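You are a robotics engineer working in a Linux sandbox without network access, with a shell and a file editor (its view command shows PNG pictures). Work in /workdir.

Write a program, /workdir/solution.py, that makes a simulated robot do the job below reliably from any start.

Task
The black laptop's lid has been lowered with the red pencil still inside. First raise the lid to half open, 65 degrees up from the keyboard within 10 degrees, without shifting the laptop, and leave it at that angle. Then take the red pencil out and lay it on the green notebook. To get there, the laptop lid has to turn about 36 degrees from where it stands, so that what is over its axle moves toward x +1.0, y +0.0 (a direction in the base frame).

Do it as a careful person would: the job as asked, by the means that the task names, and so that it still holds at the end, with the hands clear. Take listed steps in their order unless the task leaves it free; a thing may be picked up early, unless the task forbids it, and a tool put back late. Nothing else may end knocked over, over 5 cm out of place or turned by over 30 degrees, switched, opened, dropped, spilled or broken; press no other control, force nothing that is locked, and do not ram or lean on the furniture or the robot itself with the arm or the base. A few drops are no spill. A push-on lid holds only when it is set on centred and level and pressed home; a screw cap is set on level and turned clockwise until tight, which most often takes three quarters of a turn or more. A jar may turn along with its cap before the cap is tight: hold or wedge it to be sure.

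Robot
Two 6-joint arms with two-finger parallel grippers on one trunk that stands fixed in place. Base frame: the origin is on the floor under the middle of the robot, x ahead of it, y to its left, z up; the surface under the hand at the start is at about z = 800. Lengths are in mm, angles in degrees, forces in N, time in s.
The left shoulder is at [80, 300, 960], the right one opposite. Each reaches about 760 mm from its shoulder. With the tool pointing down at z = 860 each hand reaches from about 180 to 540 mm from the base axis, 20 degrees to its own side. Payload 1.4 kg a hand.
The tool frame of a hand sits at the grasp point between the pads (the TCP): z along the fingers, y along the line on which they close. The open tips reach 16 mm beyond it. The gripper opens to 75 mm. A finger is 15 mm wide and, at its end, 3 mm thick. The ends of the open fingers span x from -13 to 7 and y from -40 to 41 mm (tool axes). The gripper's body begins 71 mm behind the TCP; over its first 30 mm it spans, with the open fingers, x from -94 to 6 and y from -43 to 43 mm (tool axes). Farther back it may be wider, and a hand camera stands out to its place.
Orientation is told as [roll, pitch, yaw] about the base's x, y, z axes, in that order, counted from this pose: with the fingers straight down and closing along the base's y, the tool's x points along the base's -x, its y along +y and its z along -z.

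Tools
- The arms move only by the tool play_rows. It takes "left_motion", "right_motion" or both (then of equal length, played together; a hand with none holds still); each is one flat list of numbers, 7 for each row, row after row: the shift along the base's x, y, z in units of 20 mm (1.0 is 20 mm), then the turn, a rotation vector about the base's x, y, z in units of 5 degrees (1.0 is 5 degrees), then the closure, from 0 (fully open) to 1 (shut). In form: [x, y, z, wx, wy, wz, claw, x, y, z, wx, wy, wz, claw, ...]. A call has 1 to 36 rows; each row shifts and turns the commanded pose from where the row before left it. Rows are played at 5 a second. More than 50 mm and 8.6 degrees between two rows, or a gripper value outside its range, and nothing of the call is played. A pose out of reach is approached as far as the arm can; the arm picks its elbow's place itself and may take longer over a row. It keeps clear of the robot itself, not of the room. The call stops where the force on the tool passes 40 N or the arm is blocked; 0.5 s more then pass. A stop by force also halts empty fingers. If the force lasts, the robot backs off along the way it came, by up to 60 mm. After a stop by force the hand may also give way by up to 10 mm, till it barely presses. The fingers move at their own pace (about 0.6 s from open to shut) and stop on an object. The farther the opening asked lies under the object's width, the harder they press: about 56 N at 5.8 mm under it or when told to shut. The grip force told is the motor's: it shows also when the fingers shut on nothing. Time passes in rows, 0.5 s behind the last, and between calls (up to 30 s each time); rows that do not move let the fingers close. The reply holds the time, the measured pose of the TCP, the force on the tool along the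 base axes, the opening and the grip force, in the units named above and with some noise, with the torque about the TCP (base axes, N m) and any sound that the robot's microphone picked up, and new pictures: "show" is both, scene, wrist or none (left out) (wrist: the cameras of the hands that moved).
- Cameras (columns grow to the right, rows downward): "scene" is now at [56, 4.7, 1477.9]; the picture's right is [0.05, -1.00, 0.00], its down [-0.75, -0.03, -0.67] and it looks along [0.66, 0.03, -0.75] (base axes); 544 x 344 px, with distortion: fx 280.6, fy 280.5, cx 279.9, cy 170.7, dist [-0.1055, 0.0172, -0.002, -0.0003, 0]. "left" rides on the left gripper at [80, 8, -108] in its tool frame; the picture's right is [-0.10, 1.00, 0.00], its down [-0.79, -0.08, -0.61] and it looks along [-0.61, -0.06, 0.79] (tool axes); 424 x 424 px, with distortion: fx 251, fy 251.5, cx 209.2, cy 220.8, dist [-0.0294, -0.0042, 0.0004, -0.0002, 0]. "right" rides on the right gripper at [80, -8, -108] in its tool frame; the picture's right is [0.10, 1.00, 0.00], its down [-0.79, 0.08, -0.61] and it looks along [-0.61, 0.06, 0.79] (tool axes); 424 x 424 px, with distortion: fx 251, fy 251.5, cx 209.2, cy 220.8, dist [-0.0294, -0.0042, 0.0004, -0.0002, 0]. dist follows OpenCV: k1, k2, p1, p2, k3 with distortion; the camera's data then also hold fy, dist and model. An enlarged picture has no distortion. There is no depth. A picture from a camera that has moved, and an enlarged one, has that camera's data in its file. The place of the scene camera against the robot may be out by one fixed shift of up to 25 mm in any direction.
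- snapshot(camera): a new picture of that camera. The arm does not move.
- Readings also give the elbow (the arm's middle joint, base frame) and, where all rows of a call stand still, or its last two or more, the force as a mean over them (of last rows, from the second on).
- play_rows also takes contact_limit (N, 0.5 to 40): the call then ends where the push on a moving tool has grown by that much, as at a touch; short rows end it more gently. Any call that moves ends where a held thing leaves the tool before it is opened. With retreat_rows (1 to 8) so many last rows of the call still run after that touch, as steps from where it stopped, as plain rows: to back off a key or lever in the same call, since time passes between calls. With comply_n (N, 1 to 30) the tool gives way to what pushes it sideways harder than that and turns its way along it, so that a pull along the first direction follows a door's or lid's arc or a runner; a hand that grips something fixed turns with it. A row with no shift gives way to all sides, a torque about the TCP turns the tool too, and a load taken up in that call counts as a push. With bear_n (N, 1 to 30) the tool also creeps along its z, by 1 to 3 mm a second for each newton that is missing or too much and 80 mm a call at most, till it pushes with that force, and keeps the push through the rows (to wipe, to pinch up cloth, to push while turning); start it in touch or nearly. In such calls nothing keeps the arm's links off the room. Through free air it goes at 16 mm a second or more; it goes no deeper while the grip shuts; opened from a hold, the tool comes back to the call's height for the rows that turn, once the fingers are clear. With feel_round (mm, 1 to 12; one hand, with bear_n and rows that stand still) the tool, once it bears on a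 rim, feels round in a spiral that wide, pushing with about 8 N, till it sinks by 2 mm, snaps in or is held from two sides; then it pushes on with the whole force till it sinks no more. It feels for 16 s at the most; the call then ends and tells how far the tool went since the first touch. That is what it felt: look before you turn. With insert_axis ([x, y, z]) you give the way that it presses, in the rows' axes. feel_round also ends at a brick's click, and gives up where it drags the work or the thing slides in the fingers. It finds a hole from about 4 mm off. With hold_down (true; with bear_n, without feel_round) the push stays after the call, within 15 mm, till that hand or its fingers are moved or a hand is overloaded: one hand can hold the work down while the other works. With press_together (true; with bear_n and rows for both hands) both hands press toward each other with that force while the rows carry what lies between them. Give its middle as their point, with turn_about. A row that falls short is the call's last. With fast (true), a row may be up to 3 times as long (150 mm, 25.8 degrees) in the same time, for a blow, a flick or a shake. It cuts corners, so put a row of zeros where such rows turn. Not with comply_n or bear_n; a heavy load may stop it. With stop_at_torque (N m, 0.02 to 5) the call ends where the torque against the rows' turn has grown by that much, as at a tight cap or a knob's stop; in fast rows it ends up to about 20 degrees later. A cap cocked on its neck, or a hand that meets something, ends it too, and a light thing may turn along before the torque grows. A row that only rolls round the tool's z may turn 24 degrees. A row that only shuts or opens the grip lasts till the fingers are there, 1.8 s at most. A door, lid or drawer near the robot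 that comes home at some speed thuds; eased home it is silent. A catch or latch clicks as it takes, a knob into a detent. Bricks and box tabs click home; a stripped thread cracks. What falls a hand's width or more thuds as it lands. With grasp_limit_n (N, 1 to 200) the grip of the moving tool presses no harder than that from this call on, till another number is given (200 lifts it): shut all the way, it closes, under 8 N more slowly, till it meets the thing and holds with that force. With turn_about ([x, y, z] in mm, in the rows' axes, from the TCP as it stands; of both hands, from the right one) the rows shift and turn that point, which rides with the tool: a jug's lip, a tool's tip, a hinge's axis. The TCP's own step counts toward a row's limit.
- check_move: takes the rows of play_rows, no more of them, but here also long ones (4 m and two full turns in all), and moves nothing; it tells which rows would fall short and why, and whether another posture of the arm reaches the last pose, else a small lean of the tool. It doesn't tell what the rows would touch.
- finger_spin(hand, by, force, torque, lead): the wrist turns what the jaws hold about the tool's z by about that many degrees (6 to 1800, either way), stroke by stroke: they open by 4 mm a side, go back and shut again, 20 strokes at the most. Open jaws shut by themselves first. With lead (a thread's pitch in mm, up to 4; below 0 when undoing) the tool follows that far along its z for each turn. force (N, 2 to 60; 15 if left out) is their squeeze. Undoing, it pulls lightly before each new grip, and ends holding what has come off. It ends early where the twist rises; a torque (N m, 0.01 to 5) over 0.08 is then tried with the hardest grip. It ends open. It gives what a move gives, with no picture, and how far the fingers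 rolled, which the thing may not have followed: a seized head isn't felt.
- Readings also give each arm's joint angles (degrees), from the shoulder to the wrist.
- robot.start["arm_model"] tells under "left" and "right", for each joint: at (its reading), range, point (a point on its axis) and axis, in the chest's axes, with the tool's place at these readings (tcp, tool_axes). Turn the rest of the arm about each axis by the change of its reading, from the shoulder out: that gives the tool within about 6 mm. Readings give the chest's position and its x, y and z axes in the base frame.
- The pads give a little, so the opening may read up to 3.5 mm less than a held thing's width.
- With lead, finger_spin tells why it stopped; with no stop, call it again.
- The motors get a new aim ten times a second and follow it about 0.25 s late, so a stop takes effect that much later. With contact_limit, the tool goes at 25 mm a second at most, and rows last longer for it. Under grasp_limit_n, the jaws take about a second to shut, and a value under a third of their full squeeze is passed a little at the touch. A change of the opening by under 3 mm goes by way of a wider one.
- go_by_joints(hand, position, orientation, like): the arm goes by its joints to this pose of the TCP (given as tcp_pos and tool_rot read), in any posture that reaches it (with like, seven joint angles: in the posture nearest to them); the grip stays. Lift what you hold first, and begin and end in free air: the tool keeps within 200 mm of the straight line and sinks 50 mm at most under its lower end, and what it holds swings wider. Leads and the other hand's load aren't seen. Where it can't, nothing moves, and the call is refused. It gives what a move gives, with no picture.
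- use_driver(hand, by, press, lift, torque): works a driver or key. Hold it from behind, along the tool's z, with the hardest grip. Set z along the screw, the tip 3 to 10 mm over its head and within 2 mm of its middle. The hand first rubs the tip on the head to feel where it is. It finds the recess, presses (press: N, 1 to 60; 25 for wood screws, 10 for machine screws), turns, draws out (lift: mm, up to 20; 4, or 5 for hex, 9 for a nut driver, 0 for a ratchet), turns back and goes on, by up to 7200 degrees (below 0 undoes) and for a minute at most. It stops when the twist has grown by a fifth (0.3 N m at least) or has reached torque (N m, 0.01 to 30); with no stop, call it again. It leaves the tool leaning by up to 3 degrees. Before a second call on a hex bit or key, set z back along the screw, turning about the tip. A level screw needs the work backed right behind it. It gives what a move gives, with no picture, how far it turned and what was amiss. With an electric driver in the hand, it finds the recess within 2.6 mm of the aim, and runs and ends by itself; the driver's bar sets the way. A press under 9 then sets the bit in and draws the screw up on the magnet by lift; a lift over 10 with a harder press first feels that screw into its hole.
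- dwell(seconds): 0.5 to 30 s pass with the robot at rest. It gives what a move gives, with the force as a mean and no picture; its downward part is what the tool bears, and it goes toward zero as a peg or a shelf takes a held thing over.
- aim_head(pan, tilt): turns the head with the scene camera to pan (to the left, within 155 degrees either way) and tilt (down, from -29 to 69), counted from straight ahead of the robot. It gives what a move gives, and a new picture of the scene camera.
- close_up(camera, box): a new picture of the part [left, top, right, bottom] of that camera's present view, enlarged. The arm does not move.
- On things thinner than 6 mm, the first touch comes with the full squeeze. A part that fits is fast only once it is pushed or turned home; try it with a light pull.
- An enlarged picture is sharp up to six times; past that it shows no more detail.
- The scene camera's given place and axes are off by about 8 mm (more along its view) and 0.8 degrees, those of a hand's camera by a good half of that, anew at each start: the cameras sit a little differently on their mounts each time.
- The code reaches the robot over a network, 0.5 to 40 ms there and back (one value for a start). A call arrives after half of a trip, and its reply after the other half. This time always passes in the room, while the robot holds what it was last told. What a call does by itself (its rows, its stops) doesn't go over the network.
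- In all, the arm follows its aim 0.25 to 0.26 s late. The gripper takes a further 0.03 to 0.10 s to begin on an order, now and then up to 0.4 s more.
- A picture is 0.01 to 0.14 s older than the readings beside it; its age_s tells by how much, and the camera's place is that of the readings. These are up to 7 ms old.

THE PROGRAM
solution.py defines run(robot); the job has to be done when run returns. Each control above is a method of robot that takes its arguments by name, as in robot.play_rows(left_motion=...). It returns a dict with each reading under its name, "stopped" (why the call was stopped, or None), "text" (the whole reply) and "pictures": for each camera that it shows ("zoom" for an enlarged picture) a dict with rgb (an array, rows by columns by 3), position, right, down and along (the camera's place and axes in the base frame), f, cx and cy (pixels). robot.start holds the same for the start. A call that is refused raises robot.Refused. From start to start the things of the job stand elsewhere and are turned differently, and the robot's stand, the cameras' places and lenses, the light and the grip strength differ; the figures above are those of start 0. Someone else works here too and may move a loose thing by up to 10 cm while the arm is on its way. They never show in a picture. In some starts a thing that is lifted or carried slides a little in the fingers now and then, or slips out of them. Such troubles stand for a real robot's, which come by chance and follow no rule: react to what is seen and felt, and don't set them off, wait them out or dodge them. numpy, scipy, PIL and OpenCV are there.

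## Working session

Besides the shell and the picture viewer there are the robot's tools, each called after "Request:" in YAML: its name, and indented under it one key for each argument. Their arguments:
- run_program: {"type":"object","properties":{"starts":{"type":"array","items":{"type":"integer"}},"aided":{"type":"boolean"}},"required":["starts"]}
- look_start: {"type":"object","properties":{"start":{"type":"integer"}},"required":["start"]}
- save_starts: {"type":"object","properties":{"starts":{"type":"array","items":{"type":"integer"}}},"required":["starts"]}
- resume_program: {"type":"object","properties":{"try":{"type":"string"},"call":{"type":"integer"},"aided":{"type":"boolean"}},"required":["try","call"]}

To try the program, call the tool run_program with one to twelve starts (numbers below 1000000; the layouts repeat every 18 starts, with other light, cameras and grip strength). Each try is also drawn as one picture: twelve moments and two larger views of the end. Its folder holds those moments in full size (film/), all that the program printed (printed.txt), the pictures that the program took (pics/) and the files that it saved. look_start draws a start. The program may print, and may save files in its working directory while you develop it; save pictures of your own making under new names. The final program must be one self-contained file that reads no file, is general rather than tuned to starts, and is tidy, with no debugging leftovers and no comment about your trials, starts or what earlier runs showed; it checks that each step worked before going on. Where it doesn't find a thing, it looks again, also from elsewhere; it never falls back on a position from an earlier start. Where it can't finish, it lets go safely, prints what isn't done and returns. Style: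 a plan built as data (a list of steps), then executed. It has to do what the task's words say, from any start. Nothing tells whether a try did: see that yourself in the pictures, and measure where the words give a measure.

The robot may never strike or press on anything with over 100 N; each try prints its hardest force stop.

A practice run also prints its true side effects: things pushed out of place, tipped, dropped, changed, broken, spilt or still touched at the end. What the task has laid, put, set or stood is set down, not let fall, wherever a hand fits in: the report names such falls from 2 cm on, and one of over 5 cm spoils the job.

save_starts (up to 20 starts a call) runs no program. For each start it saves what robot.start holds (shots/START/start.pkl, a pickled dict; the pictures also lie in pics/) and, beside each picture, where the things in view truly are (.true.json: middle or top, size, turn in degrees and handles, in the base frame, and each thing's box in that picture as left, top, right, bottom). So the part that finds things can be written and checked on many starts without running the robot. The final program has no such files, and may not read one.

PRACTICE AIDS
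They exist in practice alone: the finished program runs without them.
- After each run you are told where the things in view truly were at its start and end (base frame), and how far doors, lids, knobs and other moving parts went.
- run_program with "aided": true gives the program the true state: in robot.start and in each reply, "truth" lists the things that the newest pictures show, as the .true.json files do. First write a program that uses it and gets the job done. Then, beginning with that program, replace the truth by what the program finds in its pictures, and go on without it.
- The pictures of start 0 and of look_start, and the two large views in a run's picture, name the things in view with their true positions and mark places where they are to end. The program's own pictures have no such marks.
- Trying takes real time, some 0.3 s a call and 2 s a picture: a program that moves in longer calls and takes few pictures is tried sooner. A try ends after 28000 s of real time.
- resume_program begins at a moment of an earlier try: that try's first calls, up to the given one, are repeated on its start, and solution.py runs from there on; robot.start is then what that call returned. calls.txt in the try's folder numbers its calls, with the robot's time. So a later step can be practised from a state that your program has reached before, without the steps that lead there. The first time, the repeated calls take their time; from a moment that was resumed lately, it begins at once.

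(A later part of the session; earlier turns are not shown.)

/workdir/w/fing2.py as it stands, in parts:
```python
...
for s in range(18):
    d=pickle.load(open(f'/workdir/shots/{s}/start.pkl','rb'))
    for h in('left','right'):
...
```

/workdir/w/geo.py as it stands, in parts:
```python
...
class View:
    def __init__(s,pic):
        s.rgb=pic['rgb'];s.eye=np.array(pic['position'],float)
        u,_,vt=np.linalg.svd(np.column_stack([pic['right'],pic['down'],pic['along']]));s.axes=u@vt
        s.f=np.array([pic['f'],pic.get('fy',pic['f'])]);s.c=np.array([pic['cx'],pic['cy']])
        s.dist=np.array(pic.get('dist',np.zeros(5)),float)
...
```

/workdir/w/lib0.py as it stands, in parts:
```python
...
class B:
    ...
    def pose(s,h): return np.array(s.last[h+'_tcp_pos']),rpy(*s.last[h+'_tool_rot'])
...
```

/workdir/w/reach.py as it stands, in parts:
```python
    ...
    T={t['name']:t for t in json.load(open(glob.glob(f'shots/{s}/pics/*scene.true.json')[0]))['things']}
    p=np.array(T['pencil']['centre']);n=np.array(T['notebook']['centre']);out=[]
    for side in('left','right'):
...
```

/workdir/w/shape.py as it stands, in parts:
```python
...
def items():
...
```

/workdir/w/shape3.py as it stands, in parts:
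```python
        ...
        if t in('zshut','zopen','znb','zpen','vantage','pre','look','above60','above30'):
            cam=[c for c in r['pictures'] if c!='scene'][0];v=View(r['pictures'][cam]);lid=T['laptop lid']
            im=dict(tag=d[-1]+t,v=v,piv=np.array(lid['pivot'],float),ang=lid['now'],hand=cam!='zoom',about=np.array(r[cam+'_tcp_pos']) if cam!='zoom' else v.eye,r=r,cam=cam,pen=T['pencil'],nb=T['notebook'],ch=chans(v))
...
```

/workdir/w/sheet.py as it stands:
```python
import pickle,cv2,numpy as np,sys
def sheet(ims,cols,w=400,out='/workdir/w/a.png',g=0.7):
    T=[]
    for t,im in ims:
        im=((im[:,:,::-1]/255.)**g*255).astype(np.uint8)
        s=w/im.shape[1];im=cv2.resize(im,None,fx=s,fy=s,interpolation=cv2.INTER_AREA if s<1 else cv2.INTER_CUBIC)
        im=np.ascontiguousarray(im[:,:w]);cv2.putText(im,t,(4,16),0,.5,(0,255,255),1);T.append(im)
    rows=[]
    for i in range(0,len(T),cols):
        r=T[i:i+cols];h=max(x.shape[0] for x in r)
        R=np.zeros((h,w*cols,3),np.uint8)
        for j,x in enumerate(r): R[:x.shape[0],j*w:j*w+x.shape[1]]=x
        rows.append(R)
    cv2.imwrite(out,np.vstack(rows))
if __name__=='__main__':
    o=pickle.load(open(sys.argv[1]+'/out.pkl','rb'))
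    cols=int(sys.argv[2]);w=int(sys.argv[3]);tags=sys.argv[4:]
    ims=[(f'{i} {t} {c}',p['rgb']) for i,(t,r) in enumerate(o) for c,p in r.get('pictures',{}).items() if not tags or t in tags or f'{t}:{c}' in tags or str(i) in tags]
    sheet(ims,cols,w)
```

```bash
cd /workdir; cat > w/p1.py <<'E'
"""Raise the laptop's lid to half open, then lay the red pencil on the green notebook.

Things are found by matching the outlines of simple solids to the pictures. The head camera
fixes the frame of the scene; each hand camera ties its arm's readings to that frame again
close to the work. Lengths are in mm, angles in degrees.
"""
import copy
import itertools
from collections import namedtuple

import cv2
import numpy as np
from scipy.ndimage import gaussian_filter1d, map_coordinates
from scipy.spatial import ConvexHull
from scipy.spatial.transform import Rotation

X, Y, Z = np.eye(3)

# Heights, and the sizes of the things.
TABLE = 800.0
HINGE = TABLE + 29
DECK = TABLE + 31
COVER = TABLE + 13
LAPTOP_DEPTH, LAPTOP_HALF = 243.0, 187.0
NOTEBOOK_HALF = np.array([73.0, 105.0])
PENCIL_HALF, PENCIL_RADIUS = 86.0, 4.0
# Keys and touchpad as (x from, x to, half width), counted from the middle of the hinge.
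CONTROLS = ((-152, -20, 166), (-238, -160, 49))

# The job.
LID_START, LID_GOAL, LID_TOLERANCE = 29.0, 65.0, 10.0

# The hands, in their tool frames.
TOOL_DOWN = np.diag([-1.0, 1.0, -1.0])
TIP = np.array([7.0, 0.0, 16.0])
FULL_OPENING = 75.0


class Setback(Exception):
    """A step did not have its effect."""


# ---------------------------------------------------------------- geometry

def unit(vectors):
    return vectors / np.linalg.norm(vectors, axis=-1, keepdims=True)


def turn(vector):
    return cv2.Rodrigues(np.radians(np.asarray(vector, float)))[0]


def turn_between(axes, goal):
    return Rotation.from_matrix(goal @ axes.T).as_rotvec(degrees=True)


def wrap(angle, period=360.0):
    return (angle + period / 2) % period - period / 2


def to_local(pose, points):
    """Points as seen from a thing that lies flat at pose = (x, y, yaw)."""
    return (points - [pose[0], pose[1], 0]) @ turn(pose[2] * Z)


def from_local(pose, points):
    return points @ turn(pose[2] * Z).T + [pose[0], pose[1], 0]


def corners(xs, ys, zs):
    return np.array(list(itertools.product(xs, ys, zs)), float)


class Solid:
    """A convex body. Its outline is sampled every `grain` mm, where `shown` holds."""

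    def __init__(self, points, grain, shown=None):
        hull = ConvexHull(points)
        self.points, self.planes, self.grain, self.shown = points, hull.equations, grain, shown
        self.edges = np.array([(face, other, *np.delete(hull.simplices[face], k))
                               for face, others in enumerate(hull.neighbors)
                               for k, other in enumerate(others) if face < other])

    def outline(self, eye):
        """Points of the outline as seen from eye, and the outward direction at each."""
        facing = self.planes[:, :3] @ eye + self.planes[:, 3] > 0
        edges = self.edges[facing[self.edges[:, 0]] != facing[self.edges[:, 1]]]
        a, b = self.points[edges[:, 2]], self.points[edges[:, 3]]
        outward = unit(np.cross(a - eye, b - eye))
        outward *= np.sign(np.sum(outward * (a - self.points.mean(0)), 1))[:, None]
        counts = (np.linalg.norm(b - a, axis=1) / self.grain + 0.66).astype(int)
        edge = np.repeat(np.arange(len(counts)), counts)
        share = (np.arange(len(edge)) - (np.cumsum(counts) - counts)[edge] + 0.5) / counts[edge]
        points = a[edge] + (b - a)[edge] * share[:, None]
        keep = self.shown(points) if self.shown else slice(None)
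        return points[keep], outward[edge][keep]

    def gap(self, points):
        """About how far the points lie outside the body."""
        return (points @ self.planes[:, :3].T + self.planes[:, 3]).max(-1)

    def in_line(self, eye, points, margin=2.0):
        """Whether the lines of sight through the points meet the body."""
        height = self.planes[:, :3] @ eye + self.planes[:, 3] - margin
        rate = (points - eye) @ self.planes[:, :3].T
        at = -height / np.where(np.abs(rate) < 1e-9, 1e-9, rate)
        return np.where(rate < 0, at, 0).max(1) < np.where(rate > 0, at, np.inf).min(1)


def slab(ends, half, layers):
    """A plate with round corners; ends are (x, corner radius), layers (z, inset)."""
    points = []
    for (z, inset), (sx, (x, radius)), sy, angle in itertools.product(
            layers, zip((-1, 1), ends), (-1, 1), np.radians([0, 30, 60, 90])):
        r = max(radius - inset, 0.5)
        points.append([x + sx * (r * np.cos(angle) - r - inset),
                       sy * (half - inset - r + r * np.sin(angle)), z])
    return Solid(np.array(points), 7.0)


def rod(start, end):
    ring = PENCIL_RADIUS * np.exp(1j * np.radians(np.arange(0, 360, 30)))
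    return Solid(np.array([[x, c.real, c.imag] for x in (start, end) for c in ring]), 4.0)


def finger(side):
    points = np.vstack([corners((-3.9, 7), (0, 2.5), [16]), corners((-21.3, 8.1), (-0.3, 5.6), [-6])])
    return Solid(points * [1, side, 1], 1.4, shown=lambda outline: outline[:, 2] > -3)


BASE = slab(((-LAPTOP_DEPTH, 16), (1, 9)), LAPTOP_HALF, ((-30, 11), (-13.6, 0), (0, 0), (3, 1)))
LID = slab(((-238.3, 13), (-3.3, 5)), 186.1, ((6.3, 0), (13.3, 0)))
SCREEN = Solid(corners((-212.6, -22.3), (-172.8, 172.8), (6.3, 6.4)), 7.0)
NOTEBOOK = Solid(corners((-73, 73), (-105, 105), (-7, 0)), 7.0)
SHAFT, ERASER = rod(-58, 72.7), rod(-PENCIL_HALF, -74)
FINGERS = {side: finger(side) for side in (-1, 1)}


class Part(namedtuple("Part", "thing solid tone axes origin")):
    """A solid at its place; `tone` is what sets it off from its background."""

    def local(self, points):
        return (points - self.origin) @ self.axes

    def world(self, points):
        return points @ self.axes.T + self.origin


def pencil_axes(pencil):
    """Axes (x toward the point) and middle of a pencil at (x, y, yaw, z, slope)."""
    x, y, yaw, z, slope = pencil
    return turn(yaw * Z) @ turn(-slope * Y), np.array([x, y, z])


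def parts_of(scene):
    """The solids of a scene, which maps each thing's name to the numbers of its pose."""
    parts = []
    if "laptop" in scene:
        x, y, yaw = scene["laptop"]
        base, hinge = turn(yaw * Z), np.array([x, y, HINGE])
        lid = base @ turn(scene["lid"][0] * Y)
        parts += [Part("laptop", BASE, "dark", base, hinge), Part("lid", LID, "dark", lid, hinge),
                  Part("lid", SCREEN, "light", lid, hinge)]
    if "notebook" in scene:
        x, y, yaw = scene["notebook"]
        parts.append(Part("notebook", NOTEBOOK, "green", turn(yaw * Z), np.array([x, y, COVER])))
    if "pencil" in scene:
        parts += [Part("pencil", solid, "red", *pencil_axes(scene["pencil"])) for solid in (SHAFT, ERASER)]
    if "fingers" in scene:
        parts += [Part("fingers", solid, "dull", np.eye(3), side * scene["fingers"][0] / 2 * Y)
                  for side, solid in FINGERS.items()]
    return parts


def surface_under(scene, points):
    """The height of what lies under the points: laptop, notebook or table."""
    height = np.full(len(points), TABLE)
    if "notebook" in scene:
        height[(np.abs(to_local(scene["notebook"], points)[:, :2]) < NOTEBOOK_HALF).all(1)] = COVER
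    x, y, _ = to_local(scene["laptop"], points).T
    height[(-LAPTOP_DEPTH < x) & (x < 0) & (np.abs(y) < LAPTOP_HALF)] = DECK
    return height


def resting_pencil(scene, x, y, yaw):
    """The pose in which a pencil over (x, y) rests on what is under it."""
    along = np.linspace(-PENCIL_HALF, PENCIL_HALF, 44)
    ground = surface_under(scene, from_local((x, y, yaw), along[:, None] * X))
    slopes = np.arange(-25, 25.1, 0.5)
    heights = (ground - np.tan(np.radians(slopes))[:, None] * along).max(1)
    best = np.argmin(heights + 0.01 * np.abs(slopes))
    return np.array([x, y, yaw, heights[best] + PENCIL_RADIUS, slopes[best]])


# ---------------------------------------------------------------- pictures

class View:
    """A picture with its camera. For a hand's camera, `opening` tells what the fingers hide."""

    def __init__(self, picture, opening=None):
        self.eye = self.pivot = np.array(picture["position"], float)
        u, _, vt = np.linalg.svd(np.column_stack([picture["right"], picture["down"], picture["along"]]))
        self.axes, self.opening = u @ vt, opening
        self.focal = np.array([picture["f"], picture.get("fy", picture["f"])])
        self.centre = np.array([picture["cx"], picture["cy"]])
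        self.distortion = picture.get("dist", np.zeros(5))
        rgb = picture["rgb"].astype(np.float32) + 1
        self.size = np.array(rgb.shape[1::-1])
        grey = rgb.mean(2)
        rgb /= np.median(rgb[grey >= np.percentile(grey, 70)], axis=0)
        red, green, blue = np.moveaxis(rgb, 2, 0)
        total = rgb.sum(2) + 0.3
        light = np.log(rgb.mean(2) + 0.15)
        self.tones = {"light": light, "dark": -light, "dull": -np.log(rgb.max(2) + 0.15),
                      "red": 3 * (red - green) / total, "green": (4 * green - 2 * red - 2 * blue) / total}

    def placed(self, eye, axes, pivot):
        view = copy.copy(self)
        view.eye, view.axes, view.pivot = eye, axes, pivot
        return view

    def moved(self, change):
        """The view with its camera turned about the pivot by change[:3], shifted by change[3:]."""
        rotation, pivot = turn(change[:3]), self.pivot + change[3:]
        return self.placed(pivot + rotation @ (self.eye - self.pivot), rotation @ self.axes, pivot)

    def pixels(self, points):
        seen = (points - self.eye) @ self.axes
        x, y = np.moveaxis(seen[..., :2] / np.maximum(seen[..., 2:], 1e-3), -1, 0)
        k1, k2, p1, p2, _ = self.distortion
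        r2 = np.minimum(x * x + y * y, 2.5)
        scale = 1 + k1 * r2 + k2 * r2 * r2
        return np.stack([x * scale + 2 * p1 * x * y + p2 * (r2 + 2 * x * x),
                         y * scale + 2 * p2 * x * y + p1 * (r2 + 2 * y * y)], -1) * self.focal + self.centre

    def shows(self, points):
        pixels = self.pixels(points)
        shown = ((pixels > 4) & (pixels < self.size - 5)).all(-1) & ((points - self.eye) @ self.axes[:, 2] > 20)
        if self.opening is not None:
            aside, below = np.abs(pixels[..., 0] - self.size[0] / 2), pixels[..., 1] - 170
            shown &= (below < 0) | ((below < 130) & (aside > 25 + 0.9 * self.opening + 0.75 * below))
        return shown

    def tone_at(self, tone, pixels):
        return map_coordinates(self.tones[tone], [pixels[..., 1], pixels[..., 0]], order=1, mode="nearest")


def find_patches(view, tone, level, size, around, span):
    """Poses (x, y, yaw), best first, of rectangles of this size and tone on a level plane."""
    cell = min(5.0, min(size) / 4)
    steps = np.arange(-span, span + cell, cell)
    xs, ys = np.meshgrid(around[0] + steps, around[1] + steps)
    grid = np.stack([xs, ys, np.full_like(xs, level)], -1)
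    votes = np.clip(view.tone_at(tone, view.pixels(grid)) / 0.4 - 1, -1, 1) * view.shows(grid)
    half, rim = np.array(size) / 2, min(25.0, min(size))
    count = int(np.linalg.norm(half + rim) / cell)
    offsets = np.stack(np.meshgrid(*[cell * np.arange(-count, count + 1)] * 2), -1)
    found = []
    for yaw in range(-90, 90, 4):
        outside = (np.abs(offsets @ turn(yaw * Z)[:2, :2]) - half).max(-1)
        inner, ring = outside <= 0, (outside > 0) & (outside < rim)
        scores = cv2.filter2D(votes, -1, inner / inner.sum(), borderType=cv2.BORDER_CONSTANT)
        scores -= cv2.filter2D(votes, -1, ring / ring.sum(), borderType=cv2.BORDER_CONSTANT).clip(min=-0.8) / 2
        best = np.unravel_index(scores.argmax(), scores.shape)
        found.append((scores[best], xs[best], ys[best], yaw))
    return np.array(sorted(found, reverse=True))[:, 1:]


class Outline:
    """The visible outline points of some things in some views, for one guess of the scene."""

    Run = namedtuple("Run", "view index part points pixels normals probe")

    def __init__(self, views, scene, things):
        parts, self.runs = parts_of(scene), []
        for view, (index, part) in itertools.product(views, enumerate(parts)):
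            if part.thing not in things:
                continue
            seen = view.moved(scene["camera"])
            eye = part.local(seen.eye)
            if part.solid is SCREEN and eye[2] > -25:
                continue
            local, outward = part.solid.outline(eye)
            points = part.world(local)
            keep = seen.shows(points)
            for other in parts:
                if part.tone == other.tone == "dark" and other is not part:
                    keep &= ~other.solid.in_line(other.local(seen.eye), other.local(points))
            if keep.any():
                pixels = seen.pixels(points[keep])
                probe = seen.pixels(part.world(local + 0.7 * part.solid.grain * outward)[keep]) - pixels
                self.runs.append(self.Run(view, index, part, local[keep], pixels, unit(probe), probe))

    def stacked(self, field):
        return np.vstack([getattr(run, field) for run in self.runs])

    def pixels(self, scene):
        parts = parts_of(scene)
        return np.vstack([run.view.moved(scene["camera"]).pixels(parts[run.index].world(run.points))
                          for run in self.runs])

    def contrast(self, shifts):
        """How well the outline parts thing from background, for each set of pixel shifts."""
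        total, first = 0, 0
        for run in self.runs:
            pixels = run.pixels[::2] + shifts[:, first:first + len(run.pixels):2]
            inside, outside = (run.view.tone_at(run.part.tone, pixels + sign * run.probe[::2]) for sign in (-1, 1))
            total += np.clip(inside - outside, -0.7, 0.7).sum(1)
            first += len(run.pixels)
        return total

    def edges(self, reach):
        """For each point the way to the picture's edge along its normal, and that edge's weight."""
        steps = np.arange(-reach - 2, reach + 2.01, 0.5)
        profiles = []
        for run in self.runs:
            line = run.pixels[:, None] + run.normals[:, None] * steps[:, None]
            aside = run.normals[:, None, ::-1] * [1.5, -1.5]
            profiles.append(np.mean([run.view.tone_at(run.part.tone, line + k * aside) for k in (-1, 0, 1)], 0))
        fall = -2 * gaussian_filter1d(np.vstack(profiles), 1.5, axis=1, order=1)
        best = 4 + (fall * np.exp(-0.5 * (steps / reach) ** 2))[:, 4:-4].argmax(1)
        before, peak, after = (fall[np.arange(len(best)), best + k] for k in (-1, 0, 1))
        real = (peak >= before) & (peak >= after) & (peak > 0.02)
        between = 0.25 * (before - after) / np.minimum(before - 2 * peak + after, -1e-9)
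        return steps[best] + between * real, np.clip(peak / 0.1, 0, 1) ** 2 * real

    def support(self):
        """For each thing, whether each of its outline points lies on an edge."""
        if not self.runs:
            return {}
        offsets, weights = self.edges(3)
        owners = np.concatenate([[run.part.thing] * len(run.pixels) for run in self.runs])
        on_edge = (np.abs(offsets) < 2) & (weights > 0.1)
        return {str(thing): on_edge[owners == thing] for thing in set(owners)}


def match(views, scene, things, spread, reach=14.0):
    """Fit the scene's numbers, each unsure by its spread, to the outlines of these things.

    Returns the fitted scene and, for each thing, the share of its outline that was seen.
    """
    scene = {"camera": np.zeros(6), **scene}
    free = [(name, k, size) for name, sizes in spread.items() for k, size in enumerate(sizes) if size]
    identity = np.eye(len(free))

    def changed(change):
        result = {name: np.array(numbers, float) for name, numbers in scene.items()}
        for (name, k, size), value in zip(free, change):
            result[name][k] += size * value
        return result

    def linearised(change):
        outline = Outline(views, changed(change), things)
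        if not outline.runs:
            return None, None
        moved = np.stack([outline.pixels(changed(change + 1e-3 * step)) for step in identity], -1)
        return outline, (moved - outline.stacked("pixels")[..., None]) / 1e-3

    def refined(change, reaches):
        for way in reaches:
            outline, slopes = linearised(change)
            if outline is None:
                break
            offsets, weights = outline.edges(way)
            slopes = np.einsum("nik,ni->nk", slopes, outline.stacked("normals"))
            step = 0 * change
            for _ in range(5):
                robust = 0.3 * weights / (1 + ((offsets - slopes @ step) / max(0.7, way / 4)) ** 2)
                step = np.linalg.solve(slopes.T @ (slopes * robust[:, None]) + identity,
                                       slopes.T @ (robust * offsets) - change)
            change = change + step
        return change

    def merit(change):
        support = Outline(views, changed(change), things).support()
        return sum(hits.sum() for hits in support.values()) - change @ change / 2

    starts = [np.zeros(len(free))]
    outline, slopes = linearised(starts[0])
    if outline is not None:
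        guesses = np.random.default_rng(0).normal(size=(3000, len(free)))
        contrast = outline.contrast(np.moveaxis(slopes @ guesses.T, 2, 0))
        starts += list(guesses[np.argsort(-contrast)[:5]])
    reaches = np.maximum(reach * np.array([1, 0.7, 0.5, 0.35, 0.25]), 2.5)
    best = max((refined(start, reaches) for start in starts), key=merit)
    fitted = changed(refined(best, (3, 2.5, 2.5)))
    support = Outline(views, fitted, things).support()
    return fitted, {thing: support[thing].sum() / max(len(support[thing]), 15) if thing in support else 0.0
                    for thing in things}
E
cat > w/t1.py <<'E'
import sys,glob,pickle,time;sys.path.insert(0,'/workdir/w')
from p1 import *
from sheet import sheet
np.set_printoptions(precision=1,suppress=True,linewidth=200)
def draw(pic,view,scene,things,z=1):
    im=cv2.resize(pic['rgb'],None,fx=z,fy=z,interpolation=cv2.INTER_CUBIC);o=Outline([view],{'camera':np.zeros(6),**scene},things)
    if o.runs:
        d,w=o.edges(3)
        for p,e,ww in zip(o.stacked('pixels'),d,w): cv2.circle(im,tuple(((p+.5)*z-.5).round().astype(int)),1,(0,255,0) if abs(e)<2 and ww>.1 else (255,0,0),-1)
    return im
def load(s):
    o=pickle.load(open(f'/workdir/runs/006_start{s}/out.pkl','rb'));T={};out={}
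    for t,r in o:
        for x in r.get('truth',[]): T[x['name']]=x
        if r.get('pictures'): out.setdefault(t,(r,dict(T)))
    return out
if __name__=='__main__':
  ims=[]
  for s in range(18):
    d=pickle.load(open(f'/workdir/shots/{s}/start.pkl','rb'));import json
    T={t['name']:t for t in json.load(open(glob.glob(f'/workdir/shots/{s}/pics/*scene.true.json')[0]))['things']}
    pic=d['pictures']['scene'];v=View(pic);t0=time.time()
    L=find_patches(v,'dark',DECK,(260,400),(550,0),450)[0];N=find_patches(v,'green',COVER,2*NOTEBOOK_HALF,(550,0),450)[0];t1=time.time()
    hinge=from_local(L,np.array([120.,0,0]))
    sc,sup=match([v],{'laptop':[*hinge[:2],L[2]],'lid':[29]},('laptop','lid'),{'laptop':(20,20,6),'lid':(3,),'camera':(.8,.8,0,0,0,15)},8)
    print(s,L,N,sc['laptop'],sc['lid'],sc['camera'],{k:round(float(x),2) for k,x in sup.items()},T['laptop lid']['pivot'],T['notebook']['centre'],T['notebook']['yaw'],round(t1-t0,1),round(time.time()-t1,1))
E
python3 w/t1.py
```

```text
0 [ 505. -110.   -2.] [390. 245.  78.] [ 620.5 -107.8    0.3] [28.7] [-0.1  0.5  0.   0.   0.  -0.8] {'laptop': 0.94, 'lid': 0.99} [620.0, -110.0, 829.0] [386.0, 236.0, 806.0] 79.0 0.4 0.2
1 [ 500. -115.   -2.] [405. 215.  86.] [ 632.4 -112.7   -0. ] [28.7] [-0.2 -0.1  0.   0.   0.  13.6] {'laptop': 0.89, 'lid': 1.0} [620.0, -110.0, 829.0] [400.0, 216.0, 806.0] 88.0 0.4 0.1
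2 [ 540. -150.   -2.] [475. 215.  86.] [ 678.5 -155.2   -0.4] [29.] [-0.   0.   0.   0.   0.  15.6] {'laptop': 0.83, 'lid': 0.85} [670.0, -160.0, 829.0] [477.0, 209.0, 806.0] 85.0 0.4 0.1
3 [ 550. -155.    2.] [425. 205. -26.] [ 675.  -150.1    0.7] [28.8] [0.7 0.2 0.  0.  0.  4.8] {'laptop': 0.93, 'lid': 0.92} [670.0, -160.0, 829.0] [431.0, 207.0, 806.0] 155.0 0.4 0.1
4 [ 555. -160.   -2.] [430. 180.  86.] [ 677.4 -155.8    0.5] [29.4] [ 0.5  0.3  0.   0.   0.  -1.8] {'laptop': 0.84, 'lid': 0.91} [670.0, -160.0, 829.0] [422.0, 179.0, 806.0] 85.0 0.4 0.1
5 [ 535. -250.    2.] [410.  95.  82.] [ 648.6 -241.8   -0. ] [28.4] [ 0.5 -0.   0.   0.   0.  -7.7] {'laptop': 0.8, 'lid': 0.78} [670.0, -210.0, 829.0] [430.0, 135.0, 806.0] -95.0 0.4 0.1
6 [ 530. -200.   -2.] [430. 150.  86.] [ 656.8 -205.2   -0.1] [26.9] [0.3 0.1 0.  0.  0.  6.3] {'laptop': 0.8, 'lid': 0.76} [670.0, -210.0, 829.0] [445.0, 146.0, 806.0] 86.0 0.4 0.1
7 [ 495. -150.    2.] [325. 225.  -2.] [ 599.8 -140.9    0.8] [28.5] [ 0.2  0.8  0.   0.   0.  -7.6] {'laptop': 0.83, 'lid': 0.92} [620.0, -160.0, 829.0] [342.0, 208.0, 806.0] 176.0 0.4 0.1
8 [ 550. -160.   -2.] [450. 195. -66.] [ 666.2 -161.7   -0.2] [28.5] [ 0.6  0.5  0.   0.   0.  -1.5] {'laptop': 0.88, 'lid': 0.88} [670.0, -160.0, 829.0] [447.0, 209.0, 806.0] -65.0 0.4 0.1
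9 [ 535. -175.   -2.] [435. 170. -74.] [ 665.8 -175.2   -0.5] [28.7] [ 0.9 -0.   0.   0.   0.   3.6] {'laptop': 0.83, 'lid': 0.93} [670.0, -160.0, 829.0] [440.0, 200.0, 806.0] -72.0 0.4 0.1
10 [ 500. -130.    2.] [435. 190.  82.] [ 633.9 -131.1    0.4] [28.3] [-0.1  0.1  0.   0.   0.  14.6] {'laptop': 0.76, 'lid': 0.86} [620.0, -160.0, 829.0] [434.0, 169.0, 806.0] -96.0 0.4 0.1
11 [ 560. -190.   -6.] [440. 170.  10.] [ 684.9 -201.6    0. ] [29.] [-0.1  0.6  0.   0.   0.  -3.4] {'laptop': 0.72, 'lid': 0.77} [670.0, -210.0, 829.0] [416.0, 158.0, 806.0] -171.0 0.4 0.1
12 [ 490. -210.   -2.] [470. 165.   6.] [ 616.7 -202.2   -0.1] [30.7] [  0.1  -0.4   0.    0.    0.  -11.9] {'laptop': 0.77, 'lid': 0.75} [620.0, -210.0, 829.0] [470.0, 159.0, 806.0] 6.0 0.4 0.1
13 [ 540. -130.   -2.] [465. 210.  86.] [ 665.2 -137.4   -0.1] [29.] [-0.3  0.2  0.   0.   0.   2.3] {'laptop': 0.71, 'lid': 0.85} [670.0, -160.0, 829.0] [470.0, 184.0, 806.0] -96.0 0.4 0.1
14 [ 530. -170.   -2.] [460. 150. -90.] [ 657.3 -170.5   -0.1] [29.] [0.1 0.1 0.  0.  0.  1.1] {'laptop': 0.82, 'lid': 0.99} [670.0, -160.0, 829.0] [474.0, 164.0, 806.0] -89.0 0.4 0.1
15 [ 530. -205.    2.] [400. 145.  86.] [ 656.8 -194.9    0.4] [30.6] [-0.  -0.1  0.   0.   0.   4.1] {'laptop': 0.72, 'lid': 0.71} [670.0, -210.0, 829.0] [421.0, 129.0, 806.0] 88.0 0.4 0.1
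16 [ 460. -220.   -2.] [410. 155.  74.] [ 598.6 -213.3    0. ] [31.9] [-0.2 -0.2  0.   0.   0.   4.8] {'laptop': 0.77, 'lid': 0.64} [620.0, -210.0, 829.0] [437.0, 152.0, 806.0] 75.0 0.4 0.1
17 [ 545. -130.   -2.] [450. 210. -78.] [ 669.9 -140.3   -0.2] [28.5] [-0.2  0.2  0.   0.   0.   6.1] {'laptop': 0.85, 'lid': 0.83} [670.0, -160.0, 829.0] [447.0, 192.0, 806.0] -77.0 0.4 0.1
```

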